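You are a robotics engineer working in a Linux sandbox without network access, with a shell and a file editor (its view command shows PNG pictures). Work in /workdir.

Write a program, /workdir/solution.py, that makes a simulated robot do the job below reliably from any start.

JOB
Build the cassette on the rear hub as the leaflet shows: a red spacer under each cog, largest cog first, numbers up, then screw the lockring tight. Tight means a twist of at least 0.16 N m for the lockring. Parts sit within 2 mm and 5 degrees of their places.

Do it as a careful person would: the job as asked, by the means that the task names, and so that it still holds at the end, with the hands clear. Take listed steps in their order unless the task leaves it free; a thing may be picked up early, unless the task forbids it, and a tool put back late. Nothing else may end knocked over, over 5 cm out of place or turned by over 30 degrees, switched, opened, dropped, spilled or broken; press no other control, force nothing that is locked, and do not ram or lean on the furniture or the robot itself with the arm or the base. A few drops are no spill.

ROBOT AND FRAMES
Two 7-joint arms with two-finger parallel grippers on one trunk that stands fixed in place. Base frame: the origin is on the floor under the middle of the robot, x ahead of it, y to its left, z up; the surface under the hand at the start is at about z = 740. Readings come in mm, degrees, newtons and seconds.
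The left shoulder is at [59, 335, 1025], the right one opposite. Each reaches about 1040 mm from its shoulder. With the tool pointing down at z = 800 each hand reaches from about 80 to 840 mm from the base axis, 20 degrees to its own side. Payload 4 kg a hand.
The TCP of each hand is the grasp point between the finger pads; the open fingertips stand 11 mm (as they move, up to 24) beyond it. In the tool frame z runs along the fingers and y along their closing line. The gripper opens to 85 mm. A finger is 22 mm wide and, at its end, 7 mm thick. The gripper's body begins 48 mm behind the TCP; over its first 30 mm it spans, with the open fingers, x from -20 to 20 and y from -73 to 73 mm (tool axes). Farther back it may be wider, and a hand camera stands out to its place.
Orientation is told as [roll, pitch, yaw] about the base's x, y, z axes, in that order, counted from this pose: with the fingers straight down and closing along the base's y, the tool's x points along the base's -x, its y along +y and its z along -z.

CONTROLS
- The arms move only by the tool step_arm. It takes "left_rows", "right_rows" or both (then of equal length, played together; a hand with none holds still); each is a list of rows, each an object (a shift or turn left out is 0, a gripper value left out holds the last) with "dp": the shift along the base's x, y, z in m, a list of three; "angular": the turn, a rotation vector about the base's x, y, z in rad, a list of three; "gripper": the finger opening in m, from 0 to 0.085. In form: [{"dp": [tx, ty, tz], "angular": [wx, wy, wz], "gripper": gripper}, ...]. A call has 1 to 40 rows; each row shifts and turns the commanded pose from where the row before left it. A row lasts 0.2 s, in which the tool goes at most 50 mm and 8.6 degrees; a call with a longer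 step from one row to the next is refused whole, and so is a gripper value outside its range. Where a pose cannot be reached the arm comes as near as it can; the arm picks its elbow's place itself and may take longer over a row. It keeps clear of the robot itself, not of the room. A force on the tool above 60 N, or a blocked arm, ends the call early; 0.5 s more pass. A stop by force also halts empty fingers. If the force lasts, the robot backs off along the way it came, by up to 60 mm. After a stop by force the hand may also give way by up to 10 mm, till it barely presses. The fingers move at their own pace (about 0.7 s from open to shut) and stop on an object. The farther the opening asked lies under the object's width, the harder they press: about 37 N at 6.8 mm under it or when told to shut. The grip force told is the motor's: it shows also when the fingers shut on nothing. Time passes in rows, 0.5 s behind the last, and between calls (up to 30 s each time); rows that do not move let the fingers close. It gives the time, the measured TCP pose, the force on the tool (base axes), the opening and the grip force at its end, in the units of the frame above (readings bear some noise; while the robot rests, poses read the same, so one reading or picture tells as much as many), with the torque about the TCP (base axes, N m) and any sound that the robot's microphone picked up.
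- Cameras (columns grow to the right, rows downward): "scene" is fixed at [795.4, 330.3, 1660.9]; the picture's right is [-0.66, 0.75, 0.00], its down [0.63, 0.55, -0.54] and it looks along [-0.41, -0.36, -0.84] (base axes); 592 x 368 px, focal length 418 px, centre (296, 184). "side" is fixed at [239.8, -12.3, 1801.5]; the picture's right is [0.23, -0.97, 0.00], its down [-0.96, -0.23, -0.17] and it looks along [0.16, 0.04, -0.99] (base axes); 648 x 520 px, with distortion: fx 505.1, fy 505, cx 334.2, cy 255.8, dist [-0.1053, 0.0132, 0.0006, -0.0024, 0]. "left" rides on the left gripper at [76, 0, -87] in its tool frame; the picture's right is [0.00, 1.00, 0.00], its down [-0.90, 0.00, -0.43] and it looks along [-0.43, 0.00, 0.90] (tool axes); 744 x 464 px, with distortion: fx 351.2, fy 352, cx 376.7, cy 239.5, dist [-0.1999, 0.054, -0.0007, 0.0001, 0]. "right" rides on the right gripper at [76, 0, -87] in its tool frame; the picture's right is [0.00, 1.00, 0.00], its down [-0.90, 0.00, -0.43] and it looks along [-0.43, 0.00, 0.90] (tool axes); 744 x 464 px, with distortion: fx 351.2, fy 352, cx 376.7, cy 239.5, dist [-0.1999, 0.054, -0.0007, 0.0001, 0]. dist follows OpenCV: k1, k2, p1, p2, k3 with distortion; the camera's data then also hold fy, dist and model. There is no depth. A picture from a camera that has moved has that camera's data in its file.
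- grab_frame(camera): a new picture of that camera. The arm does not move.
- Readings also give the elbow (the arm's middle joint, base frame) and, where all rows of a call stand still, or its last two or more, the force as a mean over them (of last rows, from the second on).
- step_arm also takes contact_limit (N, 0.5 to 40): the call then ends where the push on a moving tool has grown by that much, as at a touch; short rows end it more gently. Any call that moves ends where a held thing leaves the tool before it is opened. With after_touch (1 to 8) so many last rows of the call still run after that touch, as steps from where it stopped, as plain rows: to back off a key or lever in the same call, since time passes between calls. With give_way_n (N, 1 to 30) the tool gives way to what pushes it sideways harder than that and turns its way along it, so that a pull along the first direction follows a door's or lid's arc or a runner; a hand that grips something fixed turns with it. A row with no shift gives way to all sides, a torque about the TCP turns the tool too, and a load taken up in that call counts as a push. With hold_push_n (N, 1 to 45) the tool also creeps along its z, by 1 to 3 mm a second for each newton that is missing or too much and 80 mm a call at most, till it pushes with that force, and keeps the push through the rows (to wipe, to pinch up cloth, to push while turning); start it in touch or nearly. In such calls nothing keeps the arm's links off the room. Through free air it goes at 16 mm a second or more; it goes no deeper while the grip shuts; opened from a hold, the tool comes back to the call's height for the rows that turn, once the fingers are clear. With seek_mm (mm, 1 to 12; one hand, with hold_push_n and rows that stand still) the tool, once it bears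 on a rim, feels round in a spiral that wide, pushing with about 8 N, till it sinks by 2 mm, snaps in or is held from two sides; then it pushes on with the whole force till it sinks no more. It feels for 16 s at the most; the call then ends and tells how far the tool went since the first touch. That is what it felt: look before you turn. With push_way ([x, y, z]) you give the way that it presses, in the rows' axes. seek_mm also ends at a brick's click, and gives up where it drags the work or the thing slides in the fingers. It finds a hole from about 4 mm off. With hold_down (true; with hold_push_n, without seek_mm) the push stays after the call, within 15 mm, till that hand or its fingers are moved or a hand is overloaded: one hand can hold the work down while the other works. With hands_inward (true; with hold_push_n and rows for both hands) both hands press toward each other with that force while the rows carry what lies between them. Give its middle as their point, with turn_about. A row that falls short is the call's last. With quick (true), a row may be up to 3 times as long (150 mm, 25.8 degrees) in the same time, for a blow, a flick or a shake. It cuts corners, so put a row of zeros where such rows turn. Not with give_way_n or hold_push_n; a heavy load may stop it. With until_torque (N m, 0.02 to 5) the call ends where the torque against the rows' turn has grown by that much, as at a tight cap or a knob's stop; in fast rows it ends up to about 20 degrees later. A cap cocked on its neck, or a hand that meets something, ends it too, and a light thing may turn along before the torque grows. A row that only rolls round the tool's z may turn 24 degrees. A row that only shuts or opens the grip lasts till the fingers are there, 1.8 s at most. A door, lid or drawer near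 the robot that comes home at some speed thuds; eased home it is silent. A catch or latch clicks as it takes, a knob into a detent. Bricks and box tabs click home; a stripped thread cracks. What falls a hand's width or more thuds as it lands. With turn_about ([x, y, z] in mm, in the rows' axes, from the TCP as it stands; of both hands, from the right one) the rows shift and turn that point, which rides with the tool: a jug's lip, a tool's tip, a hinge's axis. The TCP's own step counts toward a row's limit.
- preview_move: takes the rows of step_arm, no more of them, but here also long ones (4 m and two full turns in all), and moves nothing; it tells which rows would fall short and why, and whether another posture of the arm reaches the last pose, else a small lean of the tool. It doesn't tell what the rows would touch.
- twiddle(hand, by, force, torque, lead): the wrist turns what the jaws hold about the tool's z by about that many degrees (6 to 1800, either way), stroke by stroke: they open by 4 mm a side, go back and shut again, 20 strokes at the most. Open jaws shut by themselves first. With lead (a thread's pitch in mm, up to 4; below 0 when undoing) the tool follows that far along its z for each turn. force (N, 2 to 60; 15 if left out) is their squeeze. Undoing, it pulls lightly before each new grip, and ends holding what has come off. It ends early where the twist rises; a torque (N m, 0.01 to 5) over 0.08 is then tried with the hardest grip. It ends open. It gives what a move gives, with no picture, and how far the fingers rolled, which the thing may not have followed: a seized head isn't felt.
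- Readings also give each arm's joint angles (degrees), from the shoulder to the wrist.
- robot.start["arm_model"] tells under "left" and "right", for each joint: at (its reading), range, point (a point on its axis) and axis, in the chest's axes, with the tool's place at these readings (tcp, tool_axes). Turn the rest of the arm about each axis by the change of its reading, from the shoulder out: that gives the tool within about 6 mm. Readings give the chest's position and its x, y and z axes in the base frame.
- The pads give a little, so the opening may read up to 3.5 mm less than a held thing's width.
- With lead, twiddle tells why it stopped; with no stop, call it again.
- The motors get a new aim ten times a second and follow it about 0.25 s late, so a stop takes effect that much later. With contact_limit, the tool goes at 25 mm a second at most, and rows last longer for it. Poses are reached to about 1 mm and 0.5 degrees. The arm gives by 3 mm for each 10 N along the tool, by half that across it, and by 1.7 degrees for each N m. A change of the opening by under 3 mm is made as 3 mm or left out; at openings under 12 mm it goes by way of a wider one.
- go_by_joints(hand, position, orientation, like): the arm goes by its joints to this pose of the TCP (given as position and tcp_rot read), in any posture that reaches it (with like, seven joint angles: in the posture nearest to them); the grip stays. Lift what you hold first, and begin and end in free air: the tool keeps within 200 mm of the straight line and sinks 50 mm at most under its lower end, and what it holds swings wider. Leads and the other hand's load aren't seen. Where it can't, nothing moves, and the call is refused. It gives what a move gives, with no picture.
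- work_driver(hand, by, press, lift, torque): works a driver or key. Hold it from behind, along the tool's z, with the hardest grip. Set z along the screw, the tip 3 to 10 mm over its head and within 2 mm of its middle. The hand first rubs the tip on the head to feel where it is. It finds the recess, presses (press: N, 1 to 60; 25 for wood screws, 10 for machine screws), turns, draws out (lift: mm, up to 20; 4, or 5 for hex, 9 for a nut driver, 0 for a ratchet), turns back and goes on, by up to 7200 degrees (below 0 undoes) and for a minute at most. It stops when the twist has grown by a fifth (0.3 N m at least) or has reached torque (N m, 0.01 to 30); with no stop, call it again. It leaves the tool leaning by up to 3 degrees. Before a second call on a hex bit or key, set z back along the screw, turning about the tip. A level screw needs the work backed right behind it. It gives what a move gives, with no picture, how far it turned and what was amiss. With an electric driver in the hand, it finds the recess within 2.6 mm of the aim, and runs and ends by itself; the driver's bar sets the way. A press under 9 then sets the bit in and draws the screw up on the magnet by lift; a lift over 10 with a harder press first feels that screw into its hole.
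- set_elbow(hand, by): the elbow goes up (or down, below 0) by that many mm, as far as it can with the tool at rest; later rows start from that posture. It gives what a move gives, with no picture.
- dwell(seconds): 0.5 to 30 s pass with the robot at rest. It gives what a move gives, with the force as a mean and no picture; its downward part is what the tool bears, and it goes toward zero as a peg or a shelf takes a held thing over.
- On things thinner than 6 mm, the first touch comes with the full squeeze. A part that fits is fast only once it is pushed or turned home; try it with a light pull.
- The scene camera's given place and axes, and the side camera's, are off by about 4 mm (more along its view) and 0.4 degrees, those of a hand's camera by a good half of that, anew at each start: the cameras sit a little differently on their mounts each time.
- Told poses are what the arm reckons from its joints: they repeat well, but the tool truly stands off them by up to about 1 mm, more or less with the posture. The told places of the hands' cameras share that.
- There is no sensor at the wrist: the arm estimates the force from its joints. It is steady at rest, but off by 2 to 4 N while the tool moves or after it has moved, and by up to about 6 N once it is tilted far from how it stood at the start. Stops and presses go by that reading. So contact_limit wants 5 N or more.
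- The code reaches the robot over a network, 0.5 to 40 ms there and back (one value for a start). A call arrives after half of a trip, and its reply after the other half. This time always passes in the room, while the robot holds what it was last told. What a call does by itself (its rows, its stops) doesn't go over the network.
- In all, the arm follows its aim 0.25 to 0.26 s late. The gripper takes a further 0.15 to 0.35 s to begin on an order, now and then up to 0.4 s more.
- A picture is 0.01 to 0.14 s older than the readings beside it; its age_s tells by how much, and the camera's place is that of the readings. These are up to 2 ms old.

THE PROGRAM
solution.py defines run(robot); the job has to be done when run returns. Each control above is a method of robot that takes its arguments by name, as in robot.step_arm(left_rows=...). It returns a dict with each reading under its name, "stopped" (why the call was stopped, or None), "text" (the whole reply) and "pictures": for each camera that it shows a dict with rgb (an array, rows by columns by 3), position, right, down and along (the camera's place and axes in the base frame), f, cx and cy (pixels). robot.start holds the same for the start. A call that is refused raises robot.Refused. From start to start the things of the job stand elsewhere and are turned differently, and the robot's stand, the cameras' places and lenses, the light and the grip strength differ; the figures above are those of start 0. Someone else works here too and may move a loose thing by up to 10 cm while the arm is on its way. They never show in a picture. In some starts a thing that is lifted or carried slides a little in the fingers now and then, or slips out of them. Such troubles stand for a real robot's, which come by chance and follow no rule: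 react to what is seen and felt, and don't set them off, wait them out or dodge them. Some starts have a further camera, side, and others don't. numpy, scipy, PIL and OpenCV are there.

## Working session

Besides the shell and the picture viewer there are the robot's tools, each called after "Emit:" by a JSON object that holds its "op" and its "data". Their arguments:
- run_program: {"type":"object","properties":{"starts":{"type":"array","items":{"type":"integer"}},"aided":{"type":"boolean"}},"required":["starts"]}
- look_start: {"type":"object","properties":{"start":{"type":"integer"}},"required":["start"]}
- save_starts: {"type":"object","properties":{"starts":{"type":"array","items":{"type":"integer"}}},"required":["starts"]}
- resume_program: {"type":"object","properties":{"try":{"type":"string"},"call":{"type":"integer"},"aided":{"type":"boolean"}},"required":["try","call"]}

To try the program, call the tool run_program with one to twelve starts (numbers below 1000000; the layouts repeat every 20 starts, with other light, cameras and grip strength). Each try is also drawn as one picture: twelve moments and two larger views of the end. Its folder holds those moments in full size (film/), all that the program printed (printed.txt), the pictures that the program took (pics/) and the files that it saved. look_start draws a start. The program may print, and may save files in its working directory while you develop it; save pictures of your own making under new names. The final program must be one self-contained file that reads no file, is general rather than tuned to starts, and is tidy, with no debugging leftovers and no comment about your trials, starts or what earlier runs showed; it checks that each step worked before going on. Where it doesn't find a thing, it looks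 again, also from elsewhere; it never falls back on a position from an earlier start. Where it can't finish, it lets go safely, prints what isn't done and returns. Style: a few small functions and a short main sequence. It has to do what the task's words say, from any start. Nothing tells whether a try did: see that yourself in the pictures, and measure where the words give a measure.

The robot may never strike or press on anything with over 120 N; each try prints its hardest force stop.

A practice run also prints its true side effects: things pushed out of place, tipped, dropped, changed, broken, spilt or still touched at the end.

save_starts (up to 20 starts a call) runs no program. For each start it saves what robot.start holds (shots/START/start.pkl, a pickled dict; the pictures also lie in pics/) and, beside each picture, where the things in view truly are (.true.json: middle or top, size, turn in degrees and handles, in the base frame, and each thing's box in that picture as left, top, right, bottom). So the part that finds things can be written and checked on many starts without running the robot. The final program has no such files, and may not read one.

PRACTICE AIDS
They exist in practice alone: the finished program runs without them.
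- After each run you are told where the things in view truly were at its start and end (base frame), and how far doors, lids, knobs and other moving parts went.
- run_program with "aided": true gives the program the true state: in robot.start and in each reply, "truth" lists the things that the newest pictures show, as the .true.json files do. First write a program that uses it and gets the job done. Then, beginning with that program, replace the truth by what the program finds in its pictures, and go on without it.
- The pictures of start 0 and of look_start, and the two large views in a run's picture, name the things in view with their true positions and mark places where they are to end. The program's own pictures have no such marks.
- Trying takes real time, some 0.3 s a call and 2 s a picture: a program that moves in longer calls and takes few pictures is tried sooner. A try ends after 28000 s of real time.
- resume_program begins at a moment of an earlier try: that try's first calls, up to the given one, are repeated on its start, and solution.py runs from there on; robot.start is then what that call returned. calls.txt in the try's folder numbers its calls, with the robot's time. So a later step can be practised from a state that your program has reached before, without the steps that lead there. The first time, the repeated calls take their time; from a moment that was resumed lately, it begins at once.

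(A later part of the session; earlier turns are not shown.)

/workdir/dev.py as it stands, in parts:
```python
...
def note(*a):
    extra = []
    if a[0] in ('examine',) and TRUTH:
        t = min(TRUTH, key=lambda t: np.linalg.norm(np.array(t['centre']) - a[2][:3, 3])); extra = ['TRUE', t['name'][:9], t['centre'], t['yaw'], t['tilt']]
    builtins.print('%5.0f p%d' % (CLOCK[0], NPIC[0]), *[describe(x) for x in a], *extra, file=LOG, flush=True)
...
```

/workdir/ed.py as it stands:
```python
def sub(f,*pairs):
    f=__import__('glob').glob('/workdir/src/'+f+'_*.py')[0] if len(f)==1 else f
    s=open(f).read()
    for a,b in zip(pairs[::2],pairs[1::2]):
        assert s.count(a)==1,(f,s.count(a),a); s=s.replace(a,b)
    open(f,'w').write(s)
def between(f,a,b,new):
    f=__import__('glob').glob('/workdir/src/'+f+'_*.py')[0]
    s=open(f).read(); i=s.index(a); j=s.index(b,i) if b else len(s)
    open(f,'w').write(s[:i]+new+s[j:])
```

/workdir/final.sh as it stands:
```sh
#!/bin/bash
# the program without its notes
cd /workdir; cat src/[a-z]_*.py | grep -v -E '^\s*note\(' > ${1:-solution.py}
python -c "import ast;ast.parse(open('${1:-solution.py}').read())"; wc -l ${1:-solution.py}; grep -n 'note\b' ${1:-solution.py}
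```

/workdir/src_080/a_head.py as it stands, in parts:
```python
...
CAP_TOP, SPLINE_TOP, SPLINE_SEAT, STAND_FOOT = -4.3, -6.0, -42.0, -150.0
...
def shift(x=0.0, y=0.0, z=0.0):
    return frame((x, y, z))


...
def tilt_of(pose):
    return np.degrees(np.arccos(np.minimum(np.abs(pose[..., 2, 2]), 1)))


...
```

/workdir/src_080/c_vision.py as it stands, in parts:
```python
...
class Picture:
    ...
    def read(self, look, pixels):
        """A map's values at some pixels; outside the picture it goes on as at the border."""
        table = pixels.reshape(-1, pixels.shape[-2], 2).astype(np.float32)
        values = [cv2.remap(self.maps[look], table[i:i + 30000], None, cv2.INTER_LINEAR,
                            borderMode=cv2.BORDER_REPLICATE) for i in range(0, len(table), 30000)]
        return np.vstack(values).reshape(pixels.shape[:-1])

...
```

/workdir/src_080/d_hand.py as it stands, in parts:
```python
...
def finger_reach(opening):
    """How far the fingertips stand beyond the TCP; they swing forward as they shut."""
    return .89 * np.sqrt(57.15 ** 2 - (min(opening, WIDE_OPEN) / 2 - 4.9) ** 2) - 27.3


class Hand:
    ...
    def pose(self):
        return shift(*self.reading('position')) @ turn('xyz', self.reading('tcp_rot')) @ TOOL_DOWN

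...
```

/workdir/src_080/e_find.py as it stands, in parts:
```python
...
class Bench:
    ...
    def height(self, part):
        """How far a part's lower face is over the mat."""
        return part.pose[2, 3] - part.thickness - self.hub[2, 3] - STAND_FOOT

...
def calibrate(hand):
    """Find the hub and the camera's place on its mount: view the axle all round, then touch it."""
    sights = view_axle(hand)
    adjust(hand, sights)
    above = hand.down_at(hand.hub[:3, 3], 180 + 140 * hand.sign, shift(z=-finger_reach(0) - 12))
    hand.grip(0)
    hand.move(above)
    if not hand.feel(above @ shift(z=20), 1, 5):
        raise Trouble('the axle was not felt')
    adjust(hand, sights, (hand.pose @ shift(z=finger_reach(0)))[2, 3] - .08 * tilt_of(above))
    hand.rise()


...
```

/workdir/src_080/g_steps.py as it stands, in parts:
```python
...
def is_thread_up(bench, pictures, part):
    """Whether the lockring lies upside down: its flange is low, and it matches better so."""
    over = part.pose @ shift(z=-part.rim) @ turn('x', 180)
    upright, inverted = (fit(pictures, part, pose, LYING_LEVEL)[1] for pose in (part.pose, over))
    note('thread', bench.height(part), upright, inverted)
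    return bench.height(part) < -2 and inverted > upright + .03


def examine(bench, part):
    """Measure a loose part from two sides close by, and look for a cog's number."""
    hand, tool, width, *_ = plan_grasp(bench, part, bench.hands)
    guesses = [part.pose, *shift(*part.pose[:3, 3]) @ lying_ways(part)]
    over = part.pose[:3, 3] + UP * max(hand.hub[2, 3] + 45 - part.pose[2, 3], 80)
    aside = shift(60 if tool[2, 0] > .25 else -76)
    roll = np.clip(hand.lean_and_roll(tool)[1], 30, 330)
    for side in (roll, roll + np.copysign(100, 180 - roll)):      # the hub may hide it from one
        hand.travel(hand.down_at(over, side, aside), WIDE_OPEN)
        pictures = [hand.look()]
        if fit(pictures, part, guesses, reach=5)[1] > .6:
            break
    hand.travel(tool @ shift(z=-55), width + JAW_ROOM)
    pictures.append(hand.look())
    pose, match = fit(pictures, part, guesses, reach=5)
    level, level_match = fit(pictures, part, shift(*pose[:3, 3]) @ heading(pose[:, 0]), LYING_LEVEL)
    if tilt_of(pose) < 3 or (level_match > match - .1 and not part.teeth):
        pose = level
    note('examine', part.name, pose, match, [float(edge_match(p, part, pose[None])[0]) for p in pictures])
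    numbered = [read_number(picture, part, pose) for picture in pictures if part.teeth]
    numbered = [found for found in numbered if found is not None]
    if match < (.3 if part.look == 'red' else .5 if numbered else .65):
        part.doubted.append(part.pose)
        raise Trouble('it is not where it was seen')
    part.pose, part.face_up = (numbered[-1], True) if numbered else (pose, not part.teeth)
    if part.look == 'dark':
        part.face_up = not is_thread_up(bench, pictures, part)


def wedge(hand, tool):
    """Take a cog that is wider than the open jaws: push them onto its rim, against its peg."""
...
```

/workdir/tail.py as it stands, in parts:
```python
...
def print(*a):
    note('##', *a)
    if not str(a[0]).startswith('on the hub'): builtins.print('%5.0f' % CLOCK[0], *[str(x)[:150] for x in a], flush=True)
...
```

```bash
cd /workdir && cat > t41.py <<'E'
import glob,re,json,numpy as np
rows=[]
for f in sorted(glob.glob('runs/07[0-6]*_start*/log.txt')+glob.glob('runs/080*/log.txt')+glob.glob('runs/06[0-9]*/log.txt')):
    L=open(f).read().split('\n'); C=[json.loads(l[l.index('['):l.index(']')+1]) for l in L if ' calibration ' in l]
    if len(C)!=4: continue
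    hub={'right':C[1][2],'left':C[3][2]}; seen=set(); side=None
    for i,l in enumerate(L):
        m=re.search(r' plan (left|right)',l)
        if m: side=m[1]
        m=re.search(r'examine (.*?) (\[.*?\])/(\[.*?\]) ([\d.]+) (\[.*?\])',l)
        if not m or m[1] in seen or m[1]=='lockring': continue
        seen.add(m[1]); p=json.loads(m[2]); top=761.9 if 'cog' in m[1] else 756.3
        nxt=L[i+1:i+9]; ld=[x for x in nxt if ' load ' in x]; pk=[x for x in nxt if ' picked ' in x]
        if not pk or abs(p[2]-top)>7: continue
        lz=json.loads(ld[0][ld[0].index('['):ld[0].index(']')+1])[2] if ld else np.nan
        miss=any('missed' in x for x in nxt[:4]); lean=np.hypot(*json.loads(re.search(r'\]/(\[.*?\])',pk[0])[1])[:2])
        rows.append(('cog' in m[1],p[2]-top,p[2]-top-(hub[side]-894),lz,miss,lean,p[0],f[5:19],m[1]))
A=np.array([r[:7] for r in rows],float); np.set_printoptions(precision=2,suppress=True)
for c in (0,1):
    a=A[A[:,0]==c]; ok=np.isfinite(a[:,3])
    print('cog' if c else 'spacer',len(a),'abs',a[:,1].mean().round(2),a[:,1].std().round(2),'rel hub',a[:,2].mean().round(2),a[:,2].std().round(2),np.percentile(a[:,2],[.2,1,5,50,95,99,99.8]),'load z',a[ok,3].mean().round(2),a[ok,3].std().round(2),'slope',np.polyfit(a[ok,2],a[ok,3],1))
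    for lo,hi in((0,3),(3,14),(14,50)):
        b=a[(a[:,5]>=lo)&(a[:,5]<hi)]; print('  lean',lo,len(b),b[:,2].mean().round(2),b[:,2].std().round(2))
for r in rows:
    if r[4] or abs(r[2])>3: print(r[7],r[8],np.array(r[1:7],float))
E
python t41.py
```

```text
spacer 583 abs 1.27 0.9 rel hub 0.51 0.87 [-1.62 -1.52 -0.72  0.48  1.98  2.82  3.45] load z 0.08 1.08 slope [-0.58  0.38]
  lean 0 524 0.58 0.83
  lean 3 48 0.01 0.96
  lean 14 11 -0.55 0.96
cog 583 abs 0.79 0.92 rel hub 0.03 0.86 [-2.1  -1.81 -1.31 -0.02  1.57  2.7   3.57] load z -0.18 0.91 slope [-0.56 -0.16]
  lean 0 546 -0.01 0.79
  lean 3 37 0.72 1.33
  lean 14 0 nan nan
080_start5042/ spacer 2 [  4.1    3.03   0.9    0.     9.8  474.  ]
080_start5042/ 17T cog [  4.3    3.23  -0.2    0.    10.3  735.2 ]
080_start5042/ 12T cog [  4.2    3.13    nan   0.     9.82 557.7 ]
080_start5105/ spacer 3 [  4.1    3.78  -2.     0.     0.1  423.  ]
080_start5105/ spacer 6 [  3.6    3.28  -1.5    0.     0.28 423.6 ]
080_start5105/ spacer 8 [  3.8    3.48  -1.8    0.     0.22 423.4 ]
080_start5273/ 21T cog [  4.1    3.04  -1.1    0.    10.   668.9 ]
080_start5273/ 19T cog [  4.7    3.64  -2.3    0.    10.4  735.1 ]
080_start5273/ 15T cog [  4.8    3.74  -2.3    0.    13.2  557.4 ]
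080_start5273/ spacer 6 [  4.1    3.07  -2.     0.     0.3  472.6 ]/workdir/t41.py:23: RuntimeWarning: Mean of empty slice.
  b=a[(a[:,5]>=lo)&(a[:,5]<hi)]; print('  lean',lo,len(b),b[:,2].mean().round(2),b[:,2].std().round(2))
numpy/_core/_methods.py:144: RuntimeWarning: invalid value encountered in scalar divide
  ret = ret.dtype.type(ret / rcount)
numpy/_core/_methods.py:222: RuntimeWarning: Degrees of freedom <= 0 for slice
  ret = _var(a, axis=axis, dtype=dtype, out=out, ddof=ddof,
numpy/_core/_methods.py:180: RuntimeWarning: invalid value encountered in divide
  arrmean = um.true_divide(arrmean, div, out=arrmean,
numpy/_core/_methods.py:214: RuntimeWarning: invalid value encountered in scalar divide
  ret = ret.dtype.type(ret / rcount)
```

```bash
cd /workdir && cat >> t41.py <<'E'
print()
import collections
by=collections.defaultdict(list)
for r in rows: by[r[7][:3]].append(r[2]-(0 if r[0] else .5))
for k,v in by.items(): print(k,len(v),np.mean(v).round(2),np.std(v).round(2),np.max(v).round(2))
for s in ('5042','5105','5273'):
    print([ (r[8],round(r[2],1)) for r in rows if r[7].startswith('080_start'+s)])
E
python t41.py 2>/dev/null | sed -n '/^$/,$p'; grep -h calibration runs/080_start{5042,5105,5273}/log.txt | cut -c1-220; diff <(cat src_076/[a-f]_*.py) <(cat src/[a-f]_*.py) | head -120
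```

```text
060 160 -0.04 0.72 1.88
061 176 0.11 0.82 2.33
068 178 0.21 0.83 2.18
070 16 -0.07 0.97 1.98
071 28 -0.15 0.66 0.87
072 64 -0.03 0.82 2.27
074 192 -0.19 0.79 2.08
076 176 -0.16 0.74 2.37
080 176 0.26 1.13 3.74
[('spacer 1', 0.7), ('21T cog', -1.6), ('spacer 2', 3.0), ('19T cog', -1.0), ('spacer 3', -0.1), ('17T cog', 3.2), ('spacer 4', -0.6), ('16T cog', 2.1), ('spacer 5', -0.0), ('15T cog', -0.2), ('spacer 6', -1.6), ('14T cog', -1.5), ('spacer 7', 0.5), ('13T cog', -0.7), ('spacer 8', -0.2), ('12T cog', 3.1)]
[('spacer 1', 2.1), ('21T cog', 1.5), ('spacer 2', 2.3), ('19T cog', 1.1), ('spacer 3', 3.8), ('17T cog', -1.1), ('spacer 4', 2.8), ('16T cog', 0.6), ('spacer 5', 2.4), ('15T cog', 2.7), ('spacer 6', 3.3), ('14T cog', 2.8), ('spacer 7', 3.0), ('13T cog', 2.2), ('spacer 8', 3.5), ('12T cog', 1.8)]
[('spacer 1', 2.0), ('21T cog', 3.0), ('spacer 2', 1.9), ('19T cog', 3.6), ('spacer 3', 2.4), ('17T cog', 1.5), ('spacer 4', 2.1), ('16T cog', 0.8), ('spacer 5', 2.2), ('15T cog', 3.7), ('spacer 6', 3.1), ('14T cog', 0.6), ('spacer 7', 2.3), ('13T cog', 0.9), ('spacer 8', 1.9), ('12T cog', 1.5)]
   18 p6 calibration [624.58, 51.24, 893.42, 0.22, -0.33, -2.11, -0.11, 0.01, 0.02] [-0.14, -0.21, 0.08, -0.21, -0.5, 0.62, -0.1, -0.82, 0.16, 0.57, 0.5, 0.2]
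   24 p6 calibration [624.5, 51.18, 895.07, 0.27, 0.51, -3.13, -0.07, -0.0, 0.08] [-0.04, -0.14, -0.09, 0.25, -0.27, -0.67, 0.67, -0.14, -0.6, 0.18, 0.24, 0.52, 0.15]
   46 p12 calibration [625.06, 50.53, 892.45, -1.6, 1.25, 0.49, -0.1, -0.12, 0.08] [0.72, -0.55, 0.1, 0.25, -0.38, 1.28, 1.0, -0.77, -0.74, 0.56, -0.84, -0.65]
   53 p12 calibration [625.05, 50.54, 894.52, -1.63, 2.2, -1.13, -0.07, -0.11, 0.06] [-0.03, 0.77, -0.53, 0.02, 0.14, -0.35, 1.42, 1.03, -0.64, -0.77, 0.36, -0.84, -0.67]
   18 p6 calibration [575.49, 50.81, 892.07, -0.28, 0.26, 0.63, 0.32, -0.13, -0.03] [0.13, -2.32, 0.0, 0.36, -1.31, 2.77, -0.28, -1.8, -0.49, 0.79, 1.78, -0.23]
   24 p6 calibration [575.48, 50.8, 893.62, -0.24, 1.0, -0.53, 0.35, -0.14, -0.0] [-0.03, 0.07, -2.3, 0.09, 0.29, -1.39, 2.85, -0.3, -1.71, -0.46, 0.62, 1.81, -0.21]
   46 p12 calibration [575.21, 50.59, 892.09, 2.61, -0.07, 0.07, 0.03, 0.0, -0.15] [-0.15, -0.68, -0.33, 0.13, 0.78, -0.43, -0.33, -0.32, -0.22, 0.44, 0.24, 0.81]
   52 p12 calibration [575.22, 50.6, 894.32, 2.61, 0.87, -1.83, 0.03, -0.0, -0.14] [-0.03, -0.13, -0.7, -0.32, 0.01, 0.81, -0.34, -0.38, -0.29, -0.23, 0.39, 0.25, 0.9]
   27 p6 calibration [624.33, -99.31, 897.46, -1.42, 1.85, 0.88, -0.19, 0.08, -0.03] [0.36, 0.62, -0.22, -0.02, -0.18, 0.22, -0.37, -0.21, 0.07, -0.04, 0.45, -0.32]
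   34 p6 calibration [624.32, -99.3, 895.03, -1.42, 0.84, 2.97, -0.18, 0.08, -0.02] [0.04, 0.39, 0.63, -0.19, 0.12, -0.22, 0.1, -0.4, -0.24, 0.05, -0.0, 0.48, -0.39]
   57 p12 calibration [624.27, -98.08, 897.14, 1.93, 2.21, -2.51, 0.35, -0.2, 0.41] [-0.48, -1.39, 1.32, 0.16, -0.97, 2.45, 0.93, -0.25, -0.06, -0.27, -0.96, -1.16]
   64 p12 calibration [624.46, -98.24, 895.06, 2.04, 1.12, -1.19, 0.29, -0.22, 0.49] [0.05, -0.54, -1.5, 1.57, 0.23, -1.2, 2.43, 0.9, -0.52, -0.02, 0.13, -0.96, -1.15]
21c21
< SPACER_THICKNESS = 2.62
---
> SPACER_THICKNESS, LOCKRING_FLANGE = 2.62, 3.8
22a23
> JAW_ROOM = 10.0           # how much wider than a part the jaws open to take it
27,28c28,29
< # How far off the axle, and how tilted, a cog may hang on the splines' ends.
< HANGS = ((1, 8), (3, 25), (5, 33), (9, 33), (7, 40), (11, 40), (9, 47), (14, 47))
---
> # How far off the axle, and how tilted, a part may hang on the splines' ends.
> HANGS = ((1, 8), (3, 25), (5, 33), (9, 33), (7, 40), (11, 40), (9, 47), (14, 47), (14, 60))
101a103
>         self.rim = min(thickness, LOCKRING_FLANGE)       # thickness where the jaws take it
105c107
<         self.keyed = False                        # whether its number was seen
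---
>         self.face_up = False                      # whether it was seen to lie the right way up
125c127
<     edges = np.vstack([circle(20.2, 1, 3.8), circle(11.1, -1, 8, count=24)])
---
>     edges = np.vstack([circle(20.2, 1, LOCKRING_FLANGE), circle(11.1, -1, 8, count=24)])
297a300,307
>     def command(self, control, **arguments):
>         """Use a control that moves the arm; if it is refused or broken off, read the arm anew."""
>         try:
>             self.reply = getattr(self.robot, control)(**arguments)
>         except self.robot.Refused as refusal:
>             self.reply = self.robot.dwell(seconds=.5)
>             raise Trouble(refusal) from refusal
> 
358,359c368
<             self.reply = self.robot.step_arm(**{f'{self.side}_rows': rows[first:first + 40]},
<                                              **options)
---
>             self.command('step_arm', **{f'{self.side}_rows': rows[first:first + 40]}, **options)
422c431
<         with suppress(self.robot.Refused):
---
>         with suppress(Trouble):
425,428c434,436
<                 self.reply = self.robot.go_by_joints(
<                     hand=self.side, position=self.reading('position'),
<                     orientation=self.reading('tcp_rot'),
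<                     like=[float(angle) for angle in (first, 20, 0, 80, 0, 80, last)])
---
>                 self.command('go_by_joints', hand=self.side, position=self.reading('position'),
>                              orientation=self.reading('tcp_rot'),
>                              like=[float(angle) for angle in (first, 20, 0, 80, 0, 80, last)])
683c691
<     half, tips = min(width + 10, WIDE_OPEN) / 2, finger_reach(width)
---
>     half, tips = min(width + JAW_ROOM, WIDE_OPEN) / 2, finger_reach(width)
723c731
<     rim = face @ shift(z=-min(part.thickness, 4) / 2)
---
>     rim = face @ shift(z=-part.rim / 2)
751c759
<     return .5 * max(0, 4 - room) + 3 * max(0, -room)
---
>     return .5 * max(0, 4 - room) + 3 * max(0, -room) + min(0, room) ** 2
```

```bash
cd /workdir && cat > t42.py <<'E'
import glob,re,json,numpy as np,collections
by=collections.defaultdict(list)
for f in sorted(glob.glob('runs/07[0-6]*_start*/log.txt')+glob.glob('runs/080*/log.txt')+glob.glob('runs/06[0-9]*/log.txt')+glob.glob('runs/05[0-9]*/log.txt')):
    L=open(f).read().split('\n'); C=[json.loads(l[l.index('['):l.index(']')+1]) for l in L if ' calibration ' in l]
    if len(C)!=4: continue
    hub={'right':C[1],'left':C[3]}; side=None; s=int(f.split('start')[1].split('/')[0])
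    for i,l in enumerate(L):
        m=re.search(r' plan (left|right)',l)
        if m: side=m[1]
        m=re.search(r'examine lockring (\[.*?\])/(\[.*?\]) ([\d.]+)',l)
        if m:
            p=np.array(json.loads(m[1]))-hub[side][:3]; nxt=L[i+1:i+7]; ld=[x for x in nxt if ' load ' in x]
            by[s%20].append((p[:2].round().astype(int).tolist(),round(p[2]+140,1),json.loads(ld[0][ld[0].index('['):ld[0].index(']')+1])[2] if ld else 'miss')); break
for k in sorted(by): print(k,by[k][0][0],[(float(a[1]),a[2]) for a in by[k]])
z=np.array([a[1] for v in by.values() for a in v]); print(len(z),z.mean(),z.std(),np.median(z))
E
python t42.py
```

```text
Traceback (most recent call last):
  File "/workdir/t42.py", line 12, in <module>
    p=np.array(json.loads(m[1]))-hub[side][:3]; nxt=L[i+1:i+7]; ld=[x for x in nxt if ' load ' in x]
                                 ~~~^^^^^^
KeyError: None
```

```bash
cd /workdir && sed -i 's/        if m:$/        if m and side:/' t42.py && python t42.py
```

```text
0 [118, 0] [(4.0, -2.2), (3.5, -0.8), (3.4, 'miss')]
1 [83, 3] [(-0.3, -2.8), (-1.2, -0.2), (0.1, -0.9)]
2 [27, -84] [(-1.0, -0.7), (-1.1, -0.3), (-0.9, -1.1), (0.6, -1.5), (-2.0, 1.5), (1.3, 0.4)]
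3 [19, 75] [(-2.2, 2.6), (-0.5, -2.8), (-1.8, 0.3)]
4 [15, 88] [(-0.8, -0.6), (0.6, -1.2), (-0.6, -1.3), (-0.8, -0.5), (-0.5, -1.4)]
5 [117, 0] [(3.5, -0.9), (3.9, -1.5), (3.8, 0.7), (3.8, 0.1)]
6 [26, -97] [(-0.2, -1.3), (-0.3, -1.1), (-1.6, 0.5), (0.6, -0.4)]
7 [19, 94] [(-0.5, -0.2), (0.3, -0.8), (-0.1, -1.6)]
8 [117, -1] [(1.0, 1.5), (4.3, 'miss'), (3.2, -0.5)]
9 [23, -106] [(-0.4, -2.2), (0.2, -1.4), (0.4, 'miss'), (-0.7, -1.5), (-0.0, -0.6)]
10 [117, 0] [(3.1, 3.6), (3.4, 1.6), (4.8, 0.1), (3.2, 2.7)]
11 [17, 89] [(-0.0, -1.2), (-0.5, -0.9), (-0.5, -2.3), (-0.3, 0.3)]
12 [117, 0] [(3.7, 0.3), (3.5, -1.2), (3.6, -0.9)]
13 [117, 0] [(3.5, -0.8), (4.5, 1.6), (4.4, 1.6), (3.0, 2.4), (4.4, 2.2), (4.4, 0.1)]
14 [86, -4] [(-0.2, -1.1), (-0.4, -2.1), (-1.6, 'miss')]
15 [9, -102] [(-0.7, 1.0), (0.7, -0.4), (-0.9, 0.7)]
16 [87, -1] [(0.3, -1.0), (2.7, 'miss'), (-0.0, 'miss'), (-0.5, -1.3)]
17 [20, 87] [(-1.5, 0.0), (-1.6, -0.9)]
18 [117, 0] [(3.7, -0.9), (4.1, -0.6), (3.8, -1.3)]
19 [15, -95] [(1.6, -1.3), (0.1, -0.8)]
73 1.0794520547945203 2.107648101954845 0.2
```

```bash
cd /workdir && grep -l "lockring: " runs/0[5-8]*/log.txt | grep -v -E "07[1237-9]_" | while read f; do echo "== $f"; grep -v -E " (number|cap) " $f | grep -B4 -A5 "lockring: " | cut -c1-150 | head -24; done
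```

```text
== runs/051_start211/log.txt
  740 p89 plan lockring across right [441.3, -9.3, 770.7]/[-0.8, -10.1, -79.9] cost 8.42 room 5.07
  746 p91 examine lockring [443.3, -12.2, 754.4]/[0.0, 0.0, 0.4] 0.82 [0.8855437636375427, 0.7495620846748352]
  746 p91 plan lockring across right [443.8, -9.3, 769.3]/[-0.0, -10.0, -99.6] cost 8.04 room 10.94
  755 p91 picked [443.5, -8.3, 769.8]/[0.0, -10.2, -99.2] 28.4 [0.1, -0.7, 1.6]
  757 p91 ## lockring: the grasp missed
  762 p92 seated [-0.0, -0.2, -3.5]/[-0.3, -3.1, 0.0] 0.17
  767 p93 found lockring [511.6, 28.4, 755.0]/[-0.1, -0.0, -0.0] 0.84
  767 p93 plan lockring across left [511.6, 28.5, 768.8]/[0.0, 0.1, 100.0] cost 4.01 room 7.42
  774 p95 examine lockring [512.4, 28.3, 754.9]/[0.0, -0.0, 0.2] 0.89 [0.8952117562294006, 0.8827969431877136]
  774 p95 plan lockring across left [512.4, 28.3, 768.7]/[-0.0, -0.0, 100.2] cost 3.54 room 7.88
== runs/054_start311/log.txt
  740 p94 plan lockring across right [442.4, -8.5, 772.1]/[0.4, -9.5, -100.0] cost 9.17 room 8.95
  747 p96 examine lockring [441.8, -9.2, 754.6]/[0.0, -0.0, 0.0] 0.9 [0.8909816741943359, 0.8941304683685303] TRUE cassette  [425.0, -100.0, 853.0] -9
  747 p96 plan lockring across right [441.3, -6.2, 769.5]/[0.0, -10.0, -80.0] cost 8.79 room 6.88
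  757 p96 picked [441.2, -6.2, 769.5]/[0.3, -10.3, -80.1] 39.6 [0.8, 0.3, 1.1]
  762 p96 ## lockring: DROPPED at [ 4. 50. 57.]
  765 p97 seated [0.2, 0.1, -0.4]/[-0.2, 7.3, -0.0] 0.24
  773 p98 found lockring [428.8, -34.0, 756.0]/[0.4, 0.1, -0.0] 0.93
  773 p98 plan lockring across left [436.4, -27.8, 771.1]/[0.5, 29.8, 40.2] cost 16.99 room 0.03
  779 p100 examine lockring [429.9, -33.9, 752.1]/[-0.0, -0.0, 1.1] 0.76 [0.7125163674354553, 0.7683446407318115] TRUE cassette  [425.0, -100.0, 853.0
  779 p100 plan lockring across left [430.8, -27.6, 769.1]/[0.0, -20.0, -98.9] cost 18.63 room 3.46
== runs/061_start416/log.txt
  727 p86 plan left [663.4, 1.2, 771.1]/[-0.2, 11.1, 40.1] width 39.7 firm True cost 26.81
  733 p88 examine lockring [662.1, -1.9, 757.5]/[-0.0, 0.0, -0.9] 0.91 [0.9207614064216614, 0.8972945809364319]
  733 p88 plan left [663.6, 0.7, 772.4]/[0.0, 10.0, 59.1] width 39.7 firm True cost 25.07
  743 p88 picked [665.5, 0.7, 779.0]/[-0.4, 9.9, 59.1] 28.8 [-1.2, 2.7, 7.0]
  745 p88 ## lockring: the grasp missed
  750 p89 seated [0.1, 0.0, 0.3]/[0.8, 8.9, 0.1] 0.25
  762 p92 found lockring [659.1, 0.1, 757.9]/[1.0, -0.5, -0.2] 0.88
  762 p92 plan left [660.7, 9.5, 773.2]/[-0.4, 28.9, 79.6] width 39.7 firm True cost 24.95
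  768 p94 examine lockring [661.2, -0.6, 752.3]/[0.0, -0.0, -0.6] 0.85 [0.9663230180740356, 0.7446088790893555]
  768 p94 plan left [664.0, 0.4, 768.2]/[-0.0, -10.0, -160.6] width 39.7 firm True cost 28.26
== runs/068_start2796/log.txt
  883 p113 plan left [663.8, 1.3, 771.2]/[0.9, -10.0, -159.9] width 39.7 firm True cost 23.74
  891 p115 examine lockring [662.0, -0.0, 754.9]/[-0.0, -0.0, 0.2] 0.89 [0.8994159698486328, 0.8681201934814453]
  891 p115 plan left [663.5, 2.6, 769.9]/[-0.0, 10.0, 60.2] width 39.7 firm True cost 24.66
  903 p115 picked [664.6, 2.8, 774.6]/[-0.1, 9.7, 60.5] 46.4 [-2.4, 1.2, 4.1]
  904 p115 ## lockring: the grasp missed
  908 p116 seated [0.1, 0.3, -0.4]/[3.3, 5.8, 0.2] 0.26
  920 p119 found lockring [661.2, -0.4, 756.3]/[-0.1, -0.3, 0.0] 0.86
  920 p119 plan left [663.9, 0.6, 771.2]/[0.2, -9.7, -160.0] width 39.7 firm True cost 26.82
  930 p121 examine lockring [661.9, -0.1, 754.7]/[-0.0, -0.0, 0.2] 0.9 [0.9123059511184692, 0.8797563910484314]
  930 p121 plan left [663.4, 2.5, 769.6]/[-0.0, 10.0, 60.2] width 39.7 firm True cost 26.79
  942 p121 picked [663.6, 2.3, 774.6]/[-0.2, 10.2, 60.1] 47.2 [-0.6, 1.4, 1.1]
  943 p121 ## lockring: the grasp missed
  947 p122 seated [0.1, 0.3, -0.5]/[2.0, 6.0, 0.1] 0.23
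  959 p125 found lockring [661.3, -0.4, 755.7]/[-0.8, 0.1, -0.3] 0.86
  962 p125 plan right [663.6, -2.1, 770.7]/[-0.7, 9.6, -40.4] width 39.7 firm True cost 26.14
  967 p127 examine lockring [661.4, 0.3, 756.0]/[0.0, 0.0, -0.1] 0.88 [0.8521344661712646, 0.8981200456619263]
  967 p127 plan right [662.9, -2.3, 770.9]/[0.0, 10.0, -60.1] width 39.7 firm True cost 27.83
  976 p127 picked [664.0, -1.9, 774.8]/[0.3, 9.8, -60.1] 46.7 [0.2, -1.2, 6.8]
  977 p127 ## lockring: the grasp missed
  981 p128 seated [0.2, 0.3, -0.0]/[2.1, 7.2, 0.1] 0.23
  996 p131 found lockring [661.2, -0.8, 755.5]/[-0.2, -0.5, 0.2] 0.85
  996 p131 plan left [663.8, 0.3, 770.4]/[0.4, -9.6, -159.8] width 39.7 firm True cost 26.39
 1006 p133 examine lockring [661.9, 0.2, 754.8]/[-0.0, -0.0, 0.3] 0.87 [0.8636888265609741, 0.8894522190093994]
 1006 p133 plan left [664.7, 1.2, 769.7]/[0.0, -10.0, -159.7] width 39.7 firm True cost 26.97
== runs/074_start3000/log.txt
  704 p90 plan right [646.1, 0.2, 767.4]/[0.2, -3.8, -39.3] width 39.7 firm True cost 4.18
  709 p92 examine lockring [641.4, 1.1, 758.1]/[0.0, -0.0, -0.0] 0.91 [0.9166787266731262, 0.9003576636314392]
  709 p92 plan right [641.4, 1.1, 771.9]/[0.0, -0.0, -40.0] width 39.7 firm True cost 3.73
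  715 p92 picked [641.2, 0.8, 772.3]/[-0.2, 0.1, -40.1] 39.6 [1.1, -0.5, 1.4]
  718 p92 ## lockring: it slipped out of the fingers
  721 p93 seated [0.0, -0.0, -3.6]/[0.1, -2.8, -0.0] 0.19
  737 p96 found lockring [609.4, -7.6, 756.4]/[0.5, 1.2, -0.4] 0.81
  740 p96 plan right [612.7, -7.8, 771.2]/[-0.5, -11.2, 179.7] width 39.7 firm True cost 11.63
  747 p98 examine lockring [608.7, -8.1, 754.0]/[-0.0, 0.0, -0.4] 0.89 [0.9041033983230591, 0.8760613799095154]
  747 p98 plan right [611.7, -8.2, 768.9]/[0.0, -10.0, 179.6] width 39.7 firm True cost 10.84
== runs/076_start4294/log.txt
  660 p85 plan left [567.1, -3.6, 772.1]/[7.9, 8.2, 41.3] width 39.7 firm True cost 23.78
  665 p87 examine lockring [560.8, -3.3, 753.1]/[0.0, -0.0, 0.9] 0.86 [0.8461978435516357, 0.845633327960968]
  665 p87 plan left [563.8, -3.2, 768.1]/[-0.0, -10.0, -179.1] width 39.7 firm True cost 9.83
  676 p87 picked [565.7, -3.3, 773.8]/[-0.2, -9.8, -179.5] 46.7 [0.8, -0.7, 0.8]
  678 p87 ## lockring: the grasp missed
  685 p88 seated [0.2, -0.2, -0.4]/[-0.5, 7.7, -0.1] 0.27
  697 p91 found lockring [541.4, 22.4, 755.6]/[1.4, -1.4, -0.5] 0.88
  697 p91 plan left [546.0, 30.5, 771.1]/[-0.5, 28.1, 59.3] width 39.7 firm True cost 16.76
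  703 p93 examine lockring [542.7, 21.7, 752.7]/[-0.0, 0.0, 0.1] 0.75 [0.7005594968795776, 0.7970321178436279]
  703 p93 plan left [547.6, 25.8, 769.0]/[-0.0, -20.0, -139.9] width 39.7 firm True cost 15.1
```

```bash
cd /workdir && cat > e.py <<'E'
from ed import *
sub('a','''SPACER_THICKNESS, LOCKRING_FLANGE = 2.62, 3.8
''','''SPACER_POST, COG_POST = 10.2, 16.1      # how high the kit's posts hold the parts over the mat
SPACER_THICKNESS, LOCKRING_FLANGE = 2.62, 3.8
''')
sub('e','shift(z=-finger_reach(0) - 12))','shift(z=-finger_reach(0) - 16))','above @ shift(z=20), 1, 5','above @ shift(z=34), 1, 5')
sub('g','''def examine(bench, part):''','''def rest_on_post(hand, part):
    """Views tell a height poorly, so hold a part that lies on its post to the post's height."""
    post = hand.hub[2, 3] + STAND_FOOT + (COG_POST if part.teeth else SPACER_POST)
    over = part.pose[2, 3] - part.thickness - post
    note('post', over)
    if part.is_home and tilt_of(part.pose) < 3 and abs(over) < 5:
        part.pose = shift(z=np.clip(over, -.5, .5) - over) @ part.pose


def examine(bench, part):''','''        part.face_up = not is_thread_up(bench, pictures, part)
''','''        part.face_up = not is_thread_up(bench, pictures, part)
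    else:
        rest_on_post(hand, part)
''')
E
python e.py; ./build.sh dev.py; python - <<'E'
import glob,re,json,numpy as np
# how far is the examined place from the surveyed one (is_home margin)? use a few saved runs
print(open('/workdir/src/g_steps.py').read()[:2600])
E
```

```text
1311 solution.py
# ---------------------------------------------------------------- picking up

def is_thread_up(bench, pictures, part):
    """Whether the lockring lies upside down: its flange is low, and it matches better so."""
    over = part.pose @ shift(z=-part.rim) @ turn('x', 180)
    upright, inverted = (fit(pictures, part, pose, LYING_LEVEL)[1] for pose in (part.pose, over))
    note('thread', bench.height(part), upright, inverted)
    return bench.height(part) < -2 and inverted > upright + .03


def rest_on_post(hand, part):
    """Views tell a height poorly, so hold a part that lies on its post to the post's height."""
    post = hand.hub[2, 3] + STAND_FOOT + (COG_POST if part.teeth else SPACER_POST)
    over = part.pose[2, 3] - part.thickness - post
    note('post', over)
    if part.is_home and tilt_of(part.pose) < 3 and abs(over) < 5:
        part.pose = shift(z=np.clip(over, -.5, .5) - over) @ part.pose


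def examine(bench, part):
    """Measure a loose part from two sides close by, and look for a cog's number."""
    hand, tool, width, *_ = plan_grasp(bench, part, bench.hands)
    guesses = [part.pose, *shift(*part.pose[:3, 3]) @ lying_ways(part)]
    over = part.pose[:3, 3] + UP * max(hand.hub[2, 3] + 45 - part.pose[2, 3], 80)
    aside = shift(60 if tool[2, 0] > .25 else -76)
    roll = np.clip(hand.lean_and_roll(tool)[1], 30, 330)
    for side in (roll, roll + np.copysign(100, 180 - roll)):      # the hub may hide it from one
        hand.travel(hand.down_at(over, side, aside), WIDE_OPEN)
        pictures = [hand.look()]
        if fit(pictures, part, guesses, reach=5)[1] > .6:
            break
    hand.travel(tool @ shift(z=-55), width + JAW_ROOM)
    pictures.append(hand.look())
    pose, match = fit(pictures, part, guesses, reach=5)
    level, level_match = fit(pictures, part, shift(*pose[:3, 3]) @ heading(pose[:, 0]), LYING_LEVEL)
    if tilt_of(pose) < 3 or (level_match > match - .1 and not part.teeth):
        pose = level
    note('examine', part.name, pose, match, [float(edge_match(p, part, pose[None])[0]) for p in pictures])
    numbered = [read_number(picture, part, pose) for picture in pictures if part.teeth]
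    numbered = [found for found in numbered if found is not None]
    if match < (.3 if part.look == 'red' else .5 if numbered else .65):
        part.doubted.append(part.pose)
        raise Trouble('it is not where it was seen')
    part.pose, part.face_up = (numbered[-1], True) if numbered else (pose, not part.teeth)
    if part.look == 'dark':
        part.face_up = not is_thread_up(bench, pictures, part)
    else:
        rest_on_
```

```bash
cd /workdir && cat > e.py <<'E'
from ed import *
sub('g','# the hub may hide it from one','# the hub may block one view')
E
python e.py; ./final.sh; awk 'length>100' solution.py; python unused.py; grep -n -i -E "open\(|truth|debug|trial|start [0-9]|run [0-9]|pickle" solution.py; grep -n "print(" solution.py; cp solution.py final_081.py; cp -r src src_081
```

```text
1250 solution.py
1183:            print(f'{part.name}: {trouble}')
1243:        print('The cassette is built and the lockring is tight.')
1246:        print(f'Stopped ({trouble}). Not done: {", ".join(left)}.')
Traceback (most recent call last):
  File "/workdir/unused.py", line 2, in <module>
    t=ast.parse(open(sys.argv[1]).read())
                     ~~~~~~~~^^^
IndexError: list index out of range
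```

```bash
cd /workdir && python unused.py solution.py; python -c "import solution; print(solution.run)"; rm -rf __pycache__
```

```text
long fit 30
unused def run
<function run at 0x7fcdd2013ba0>
```

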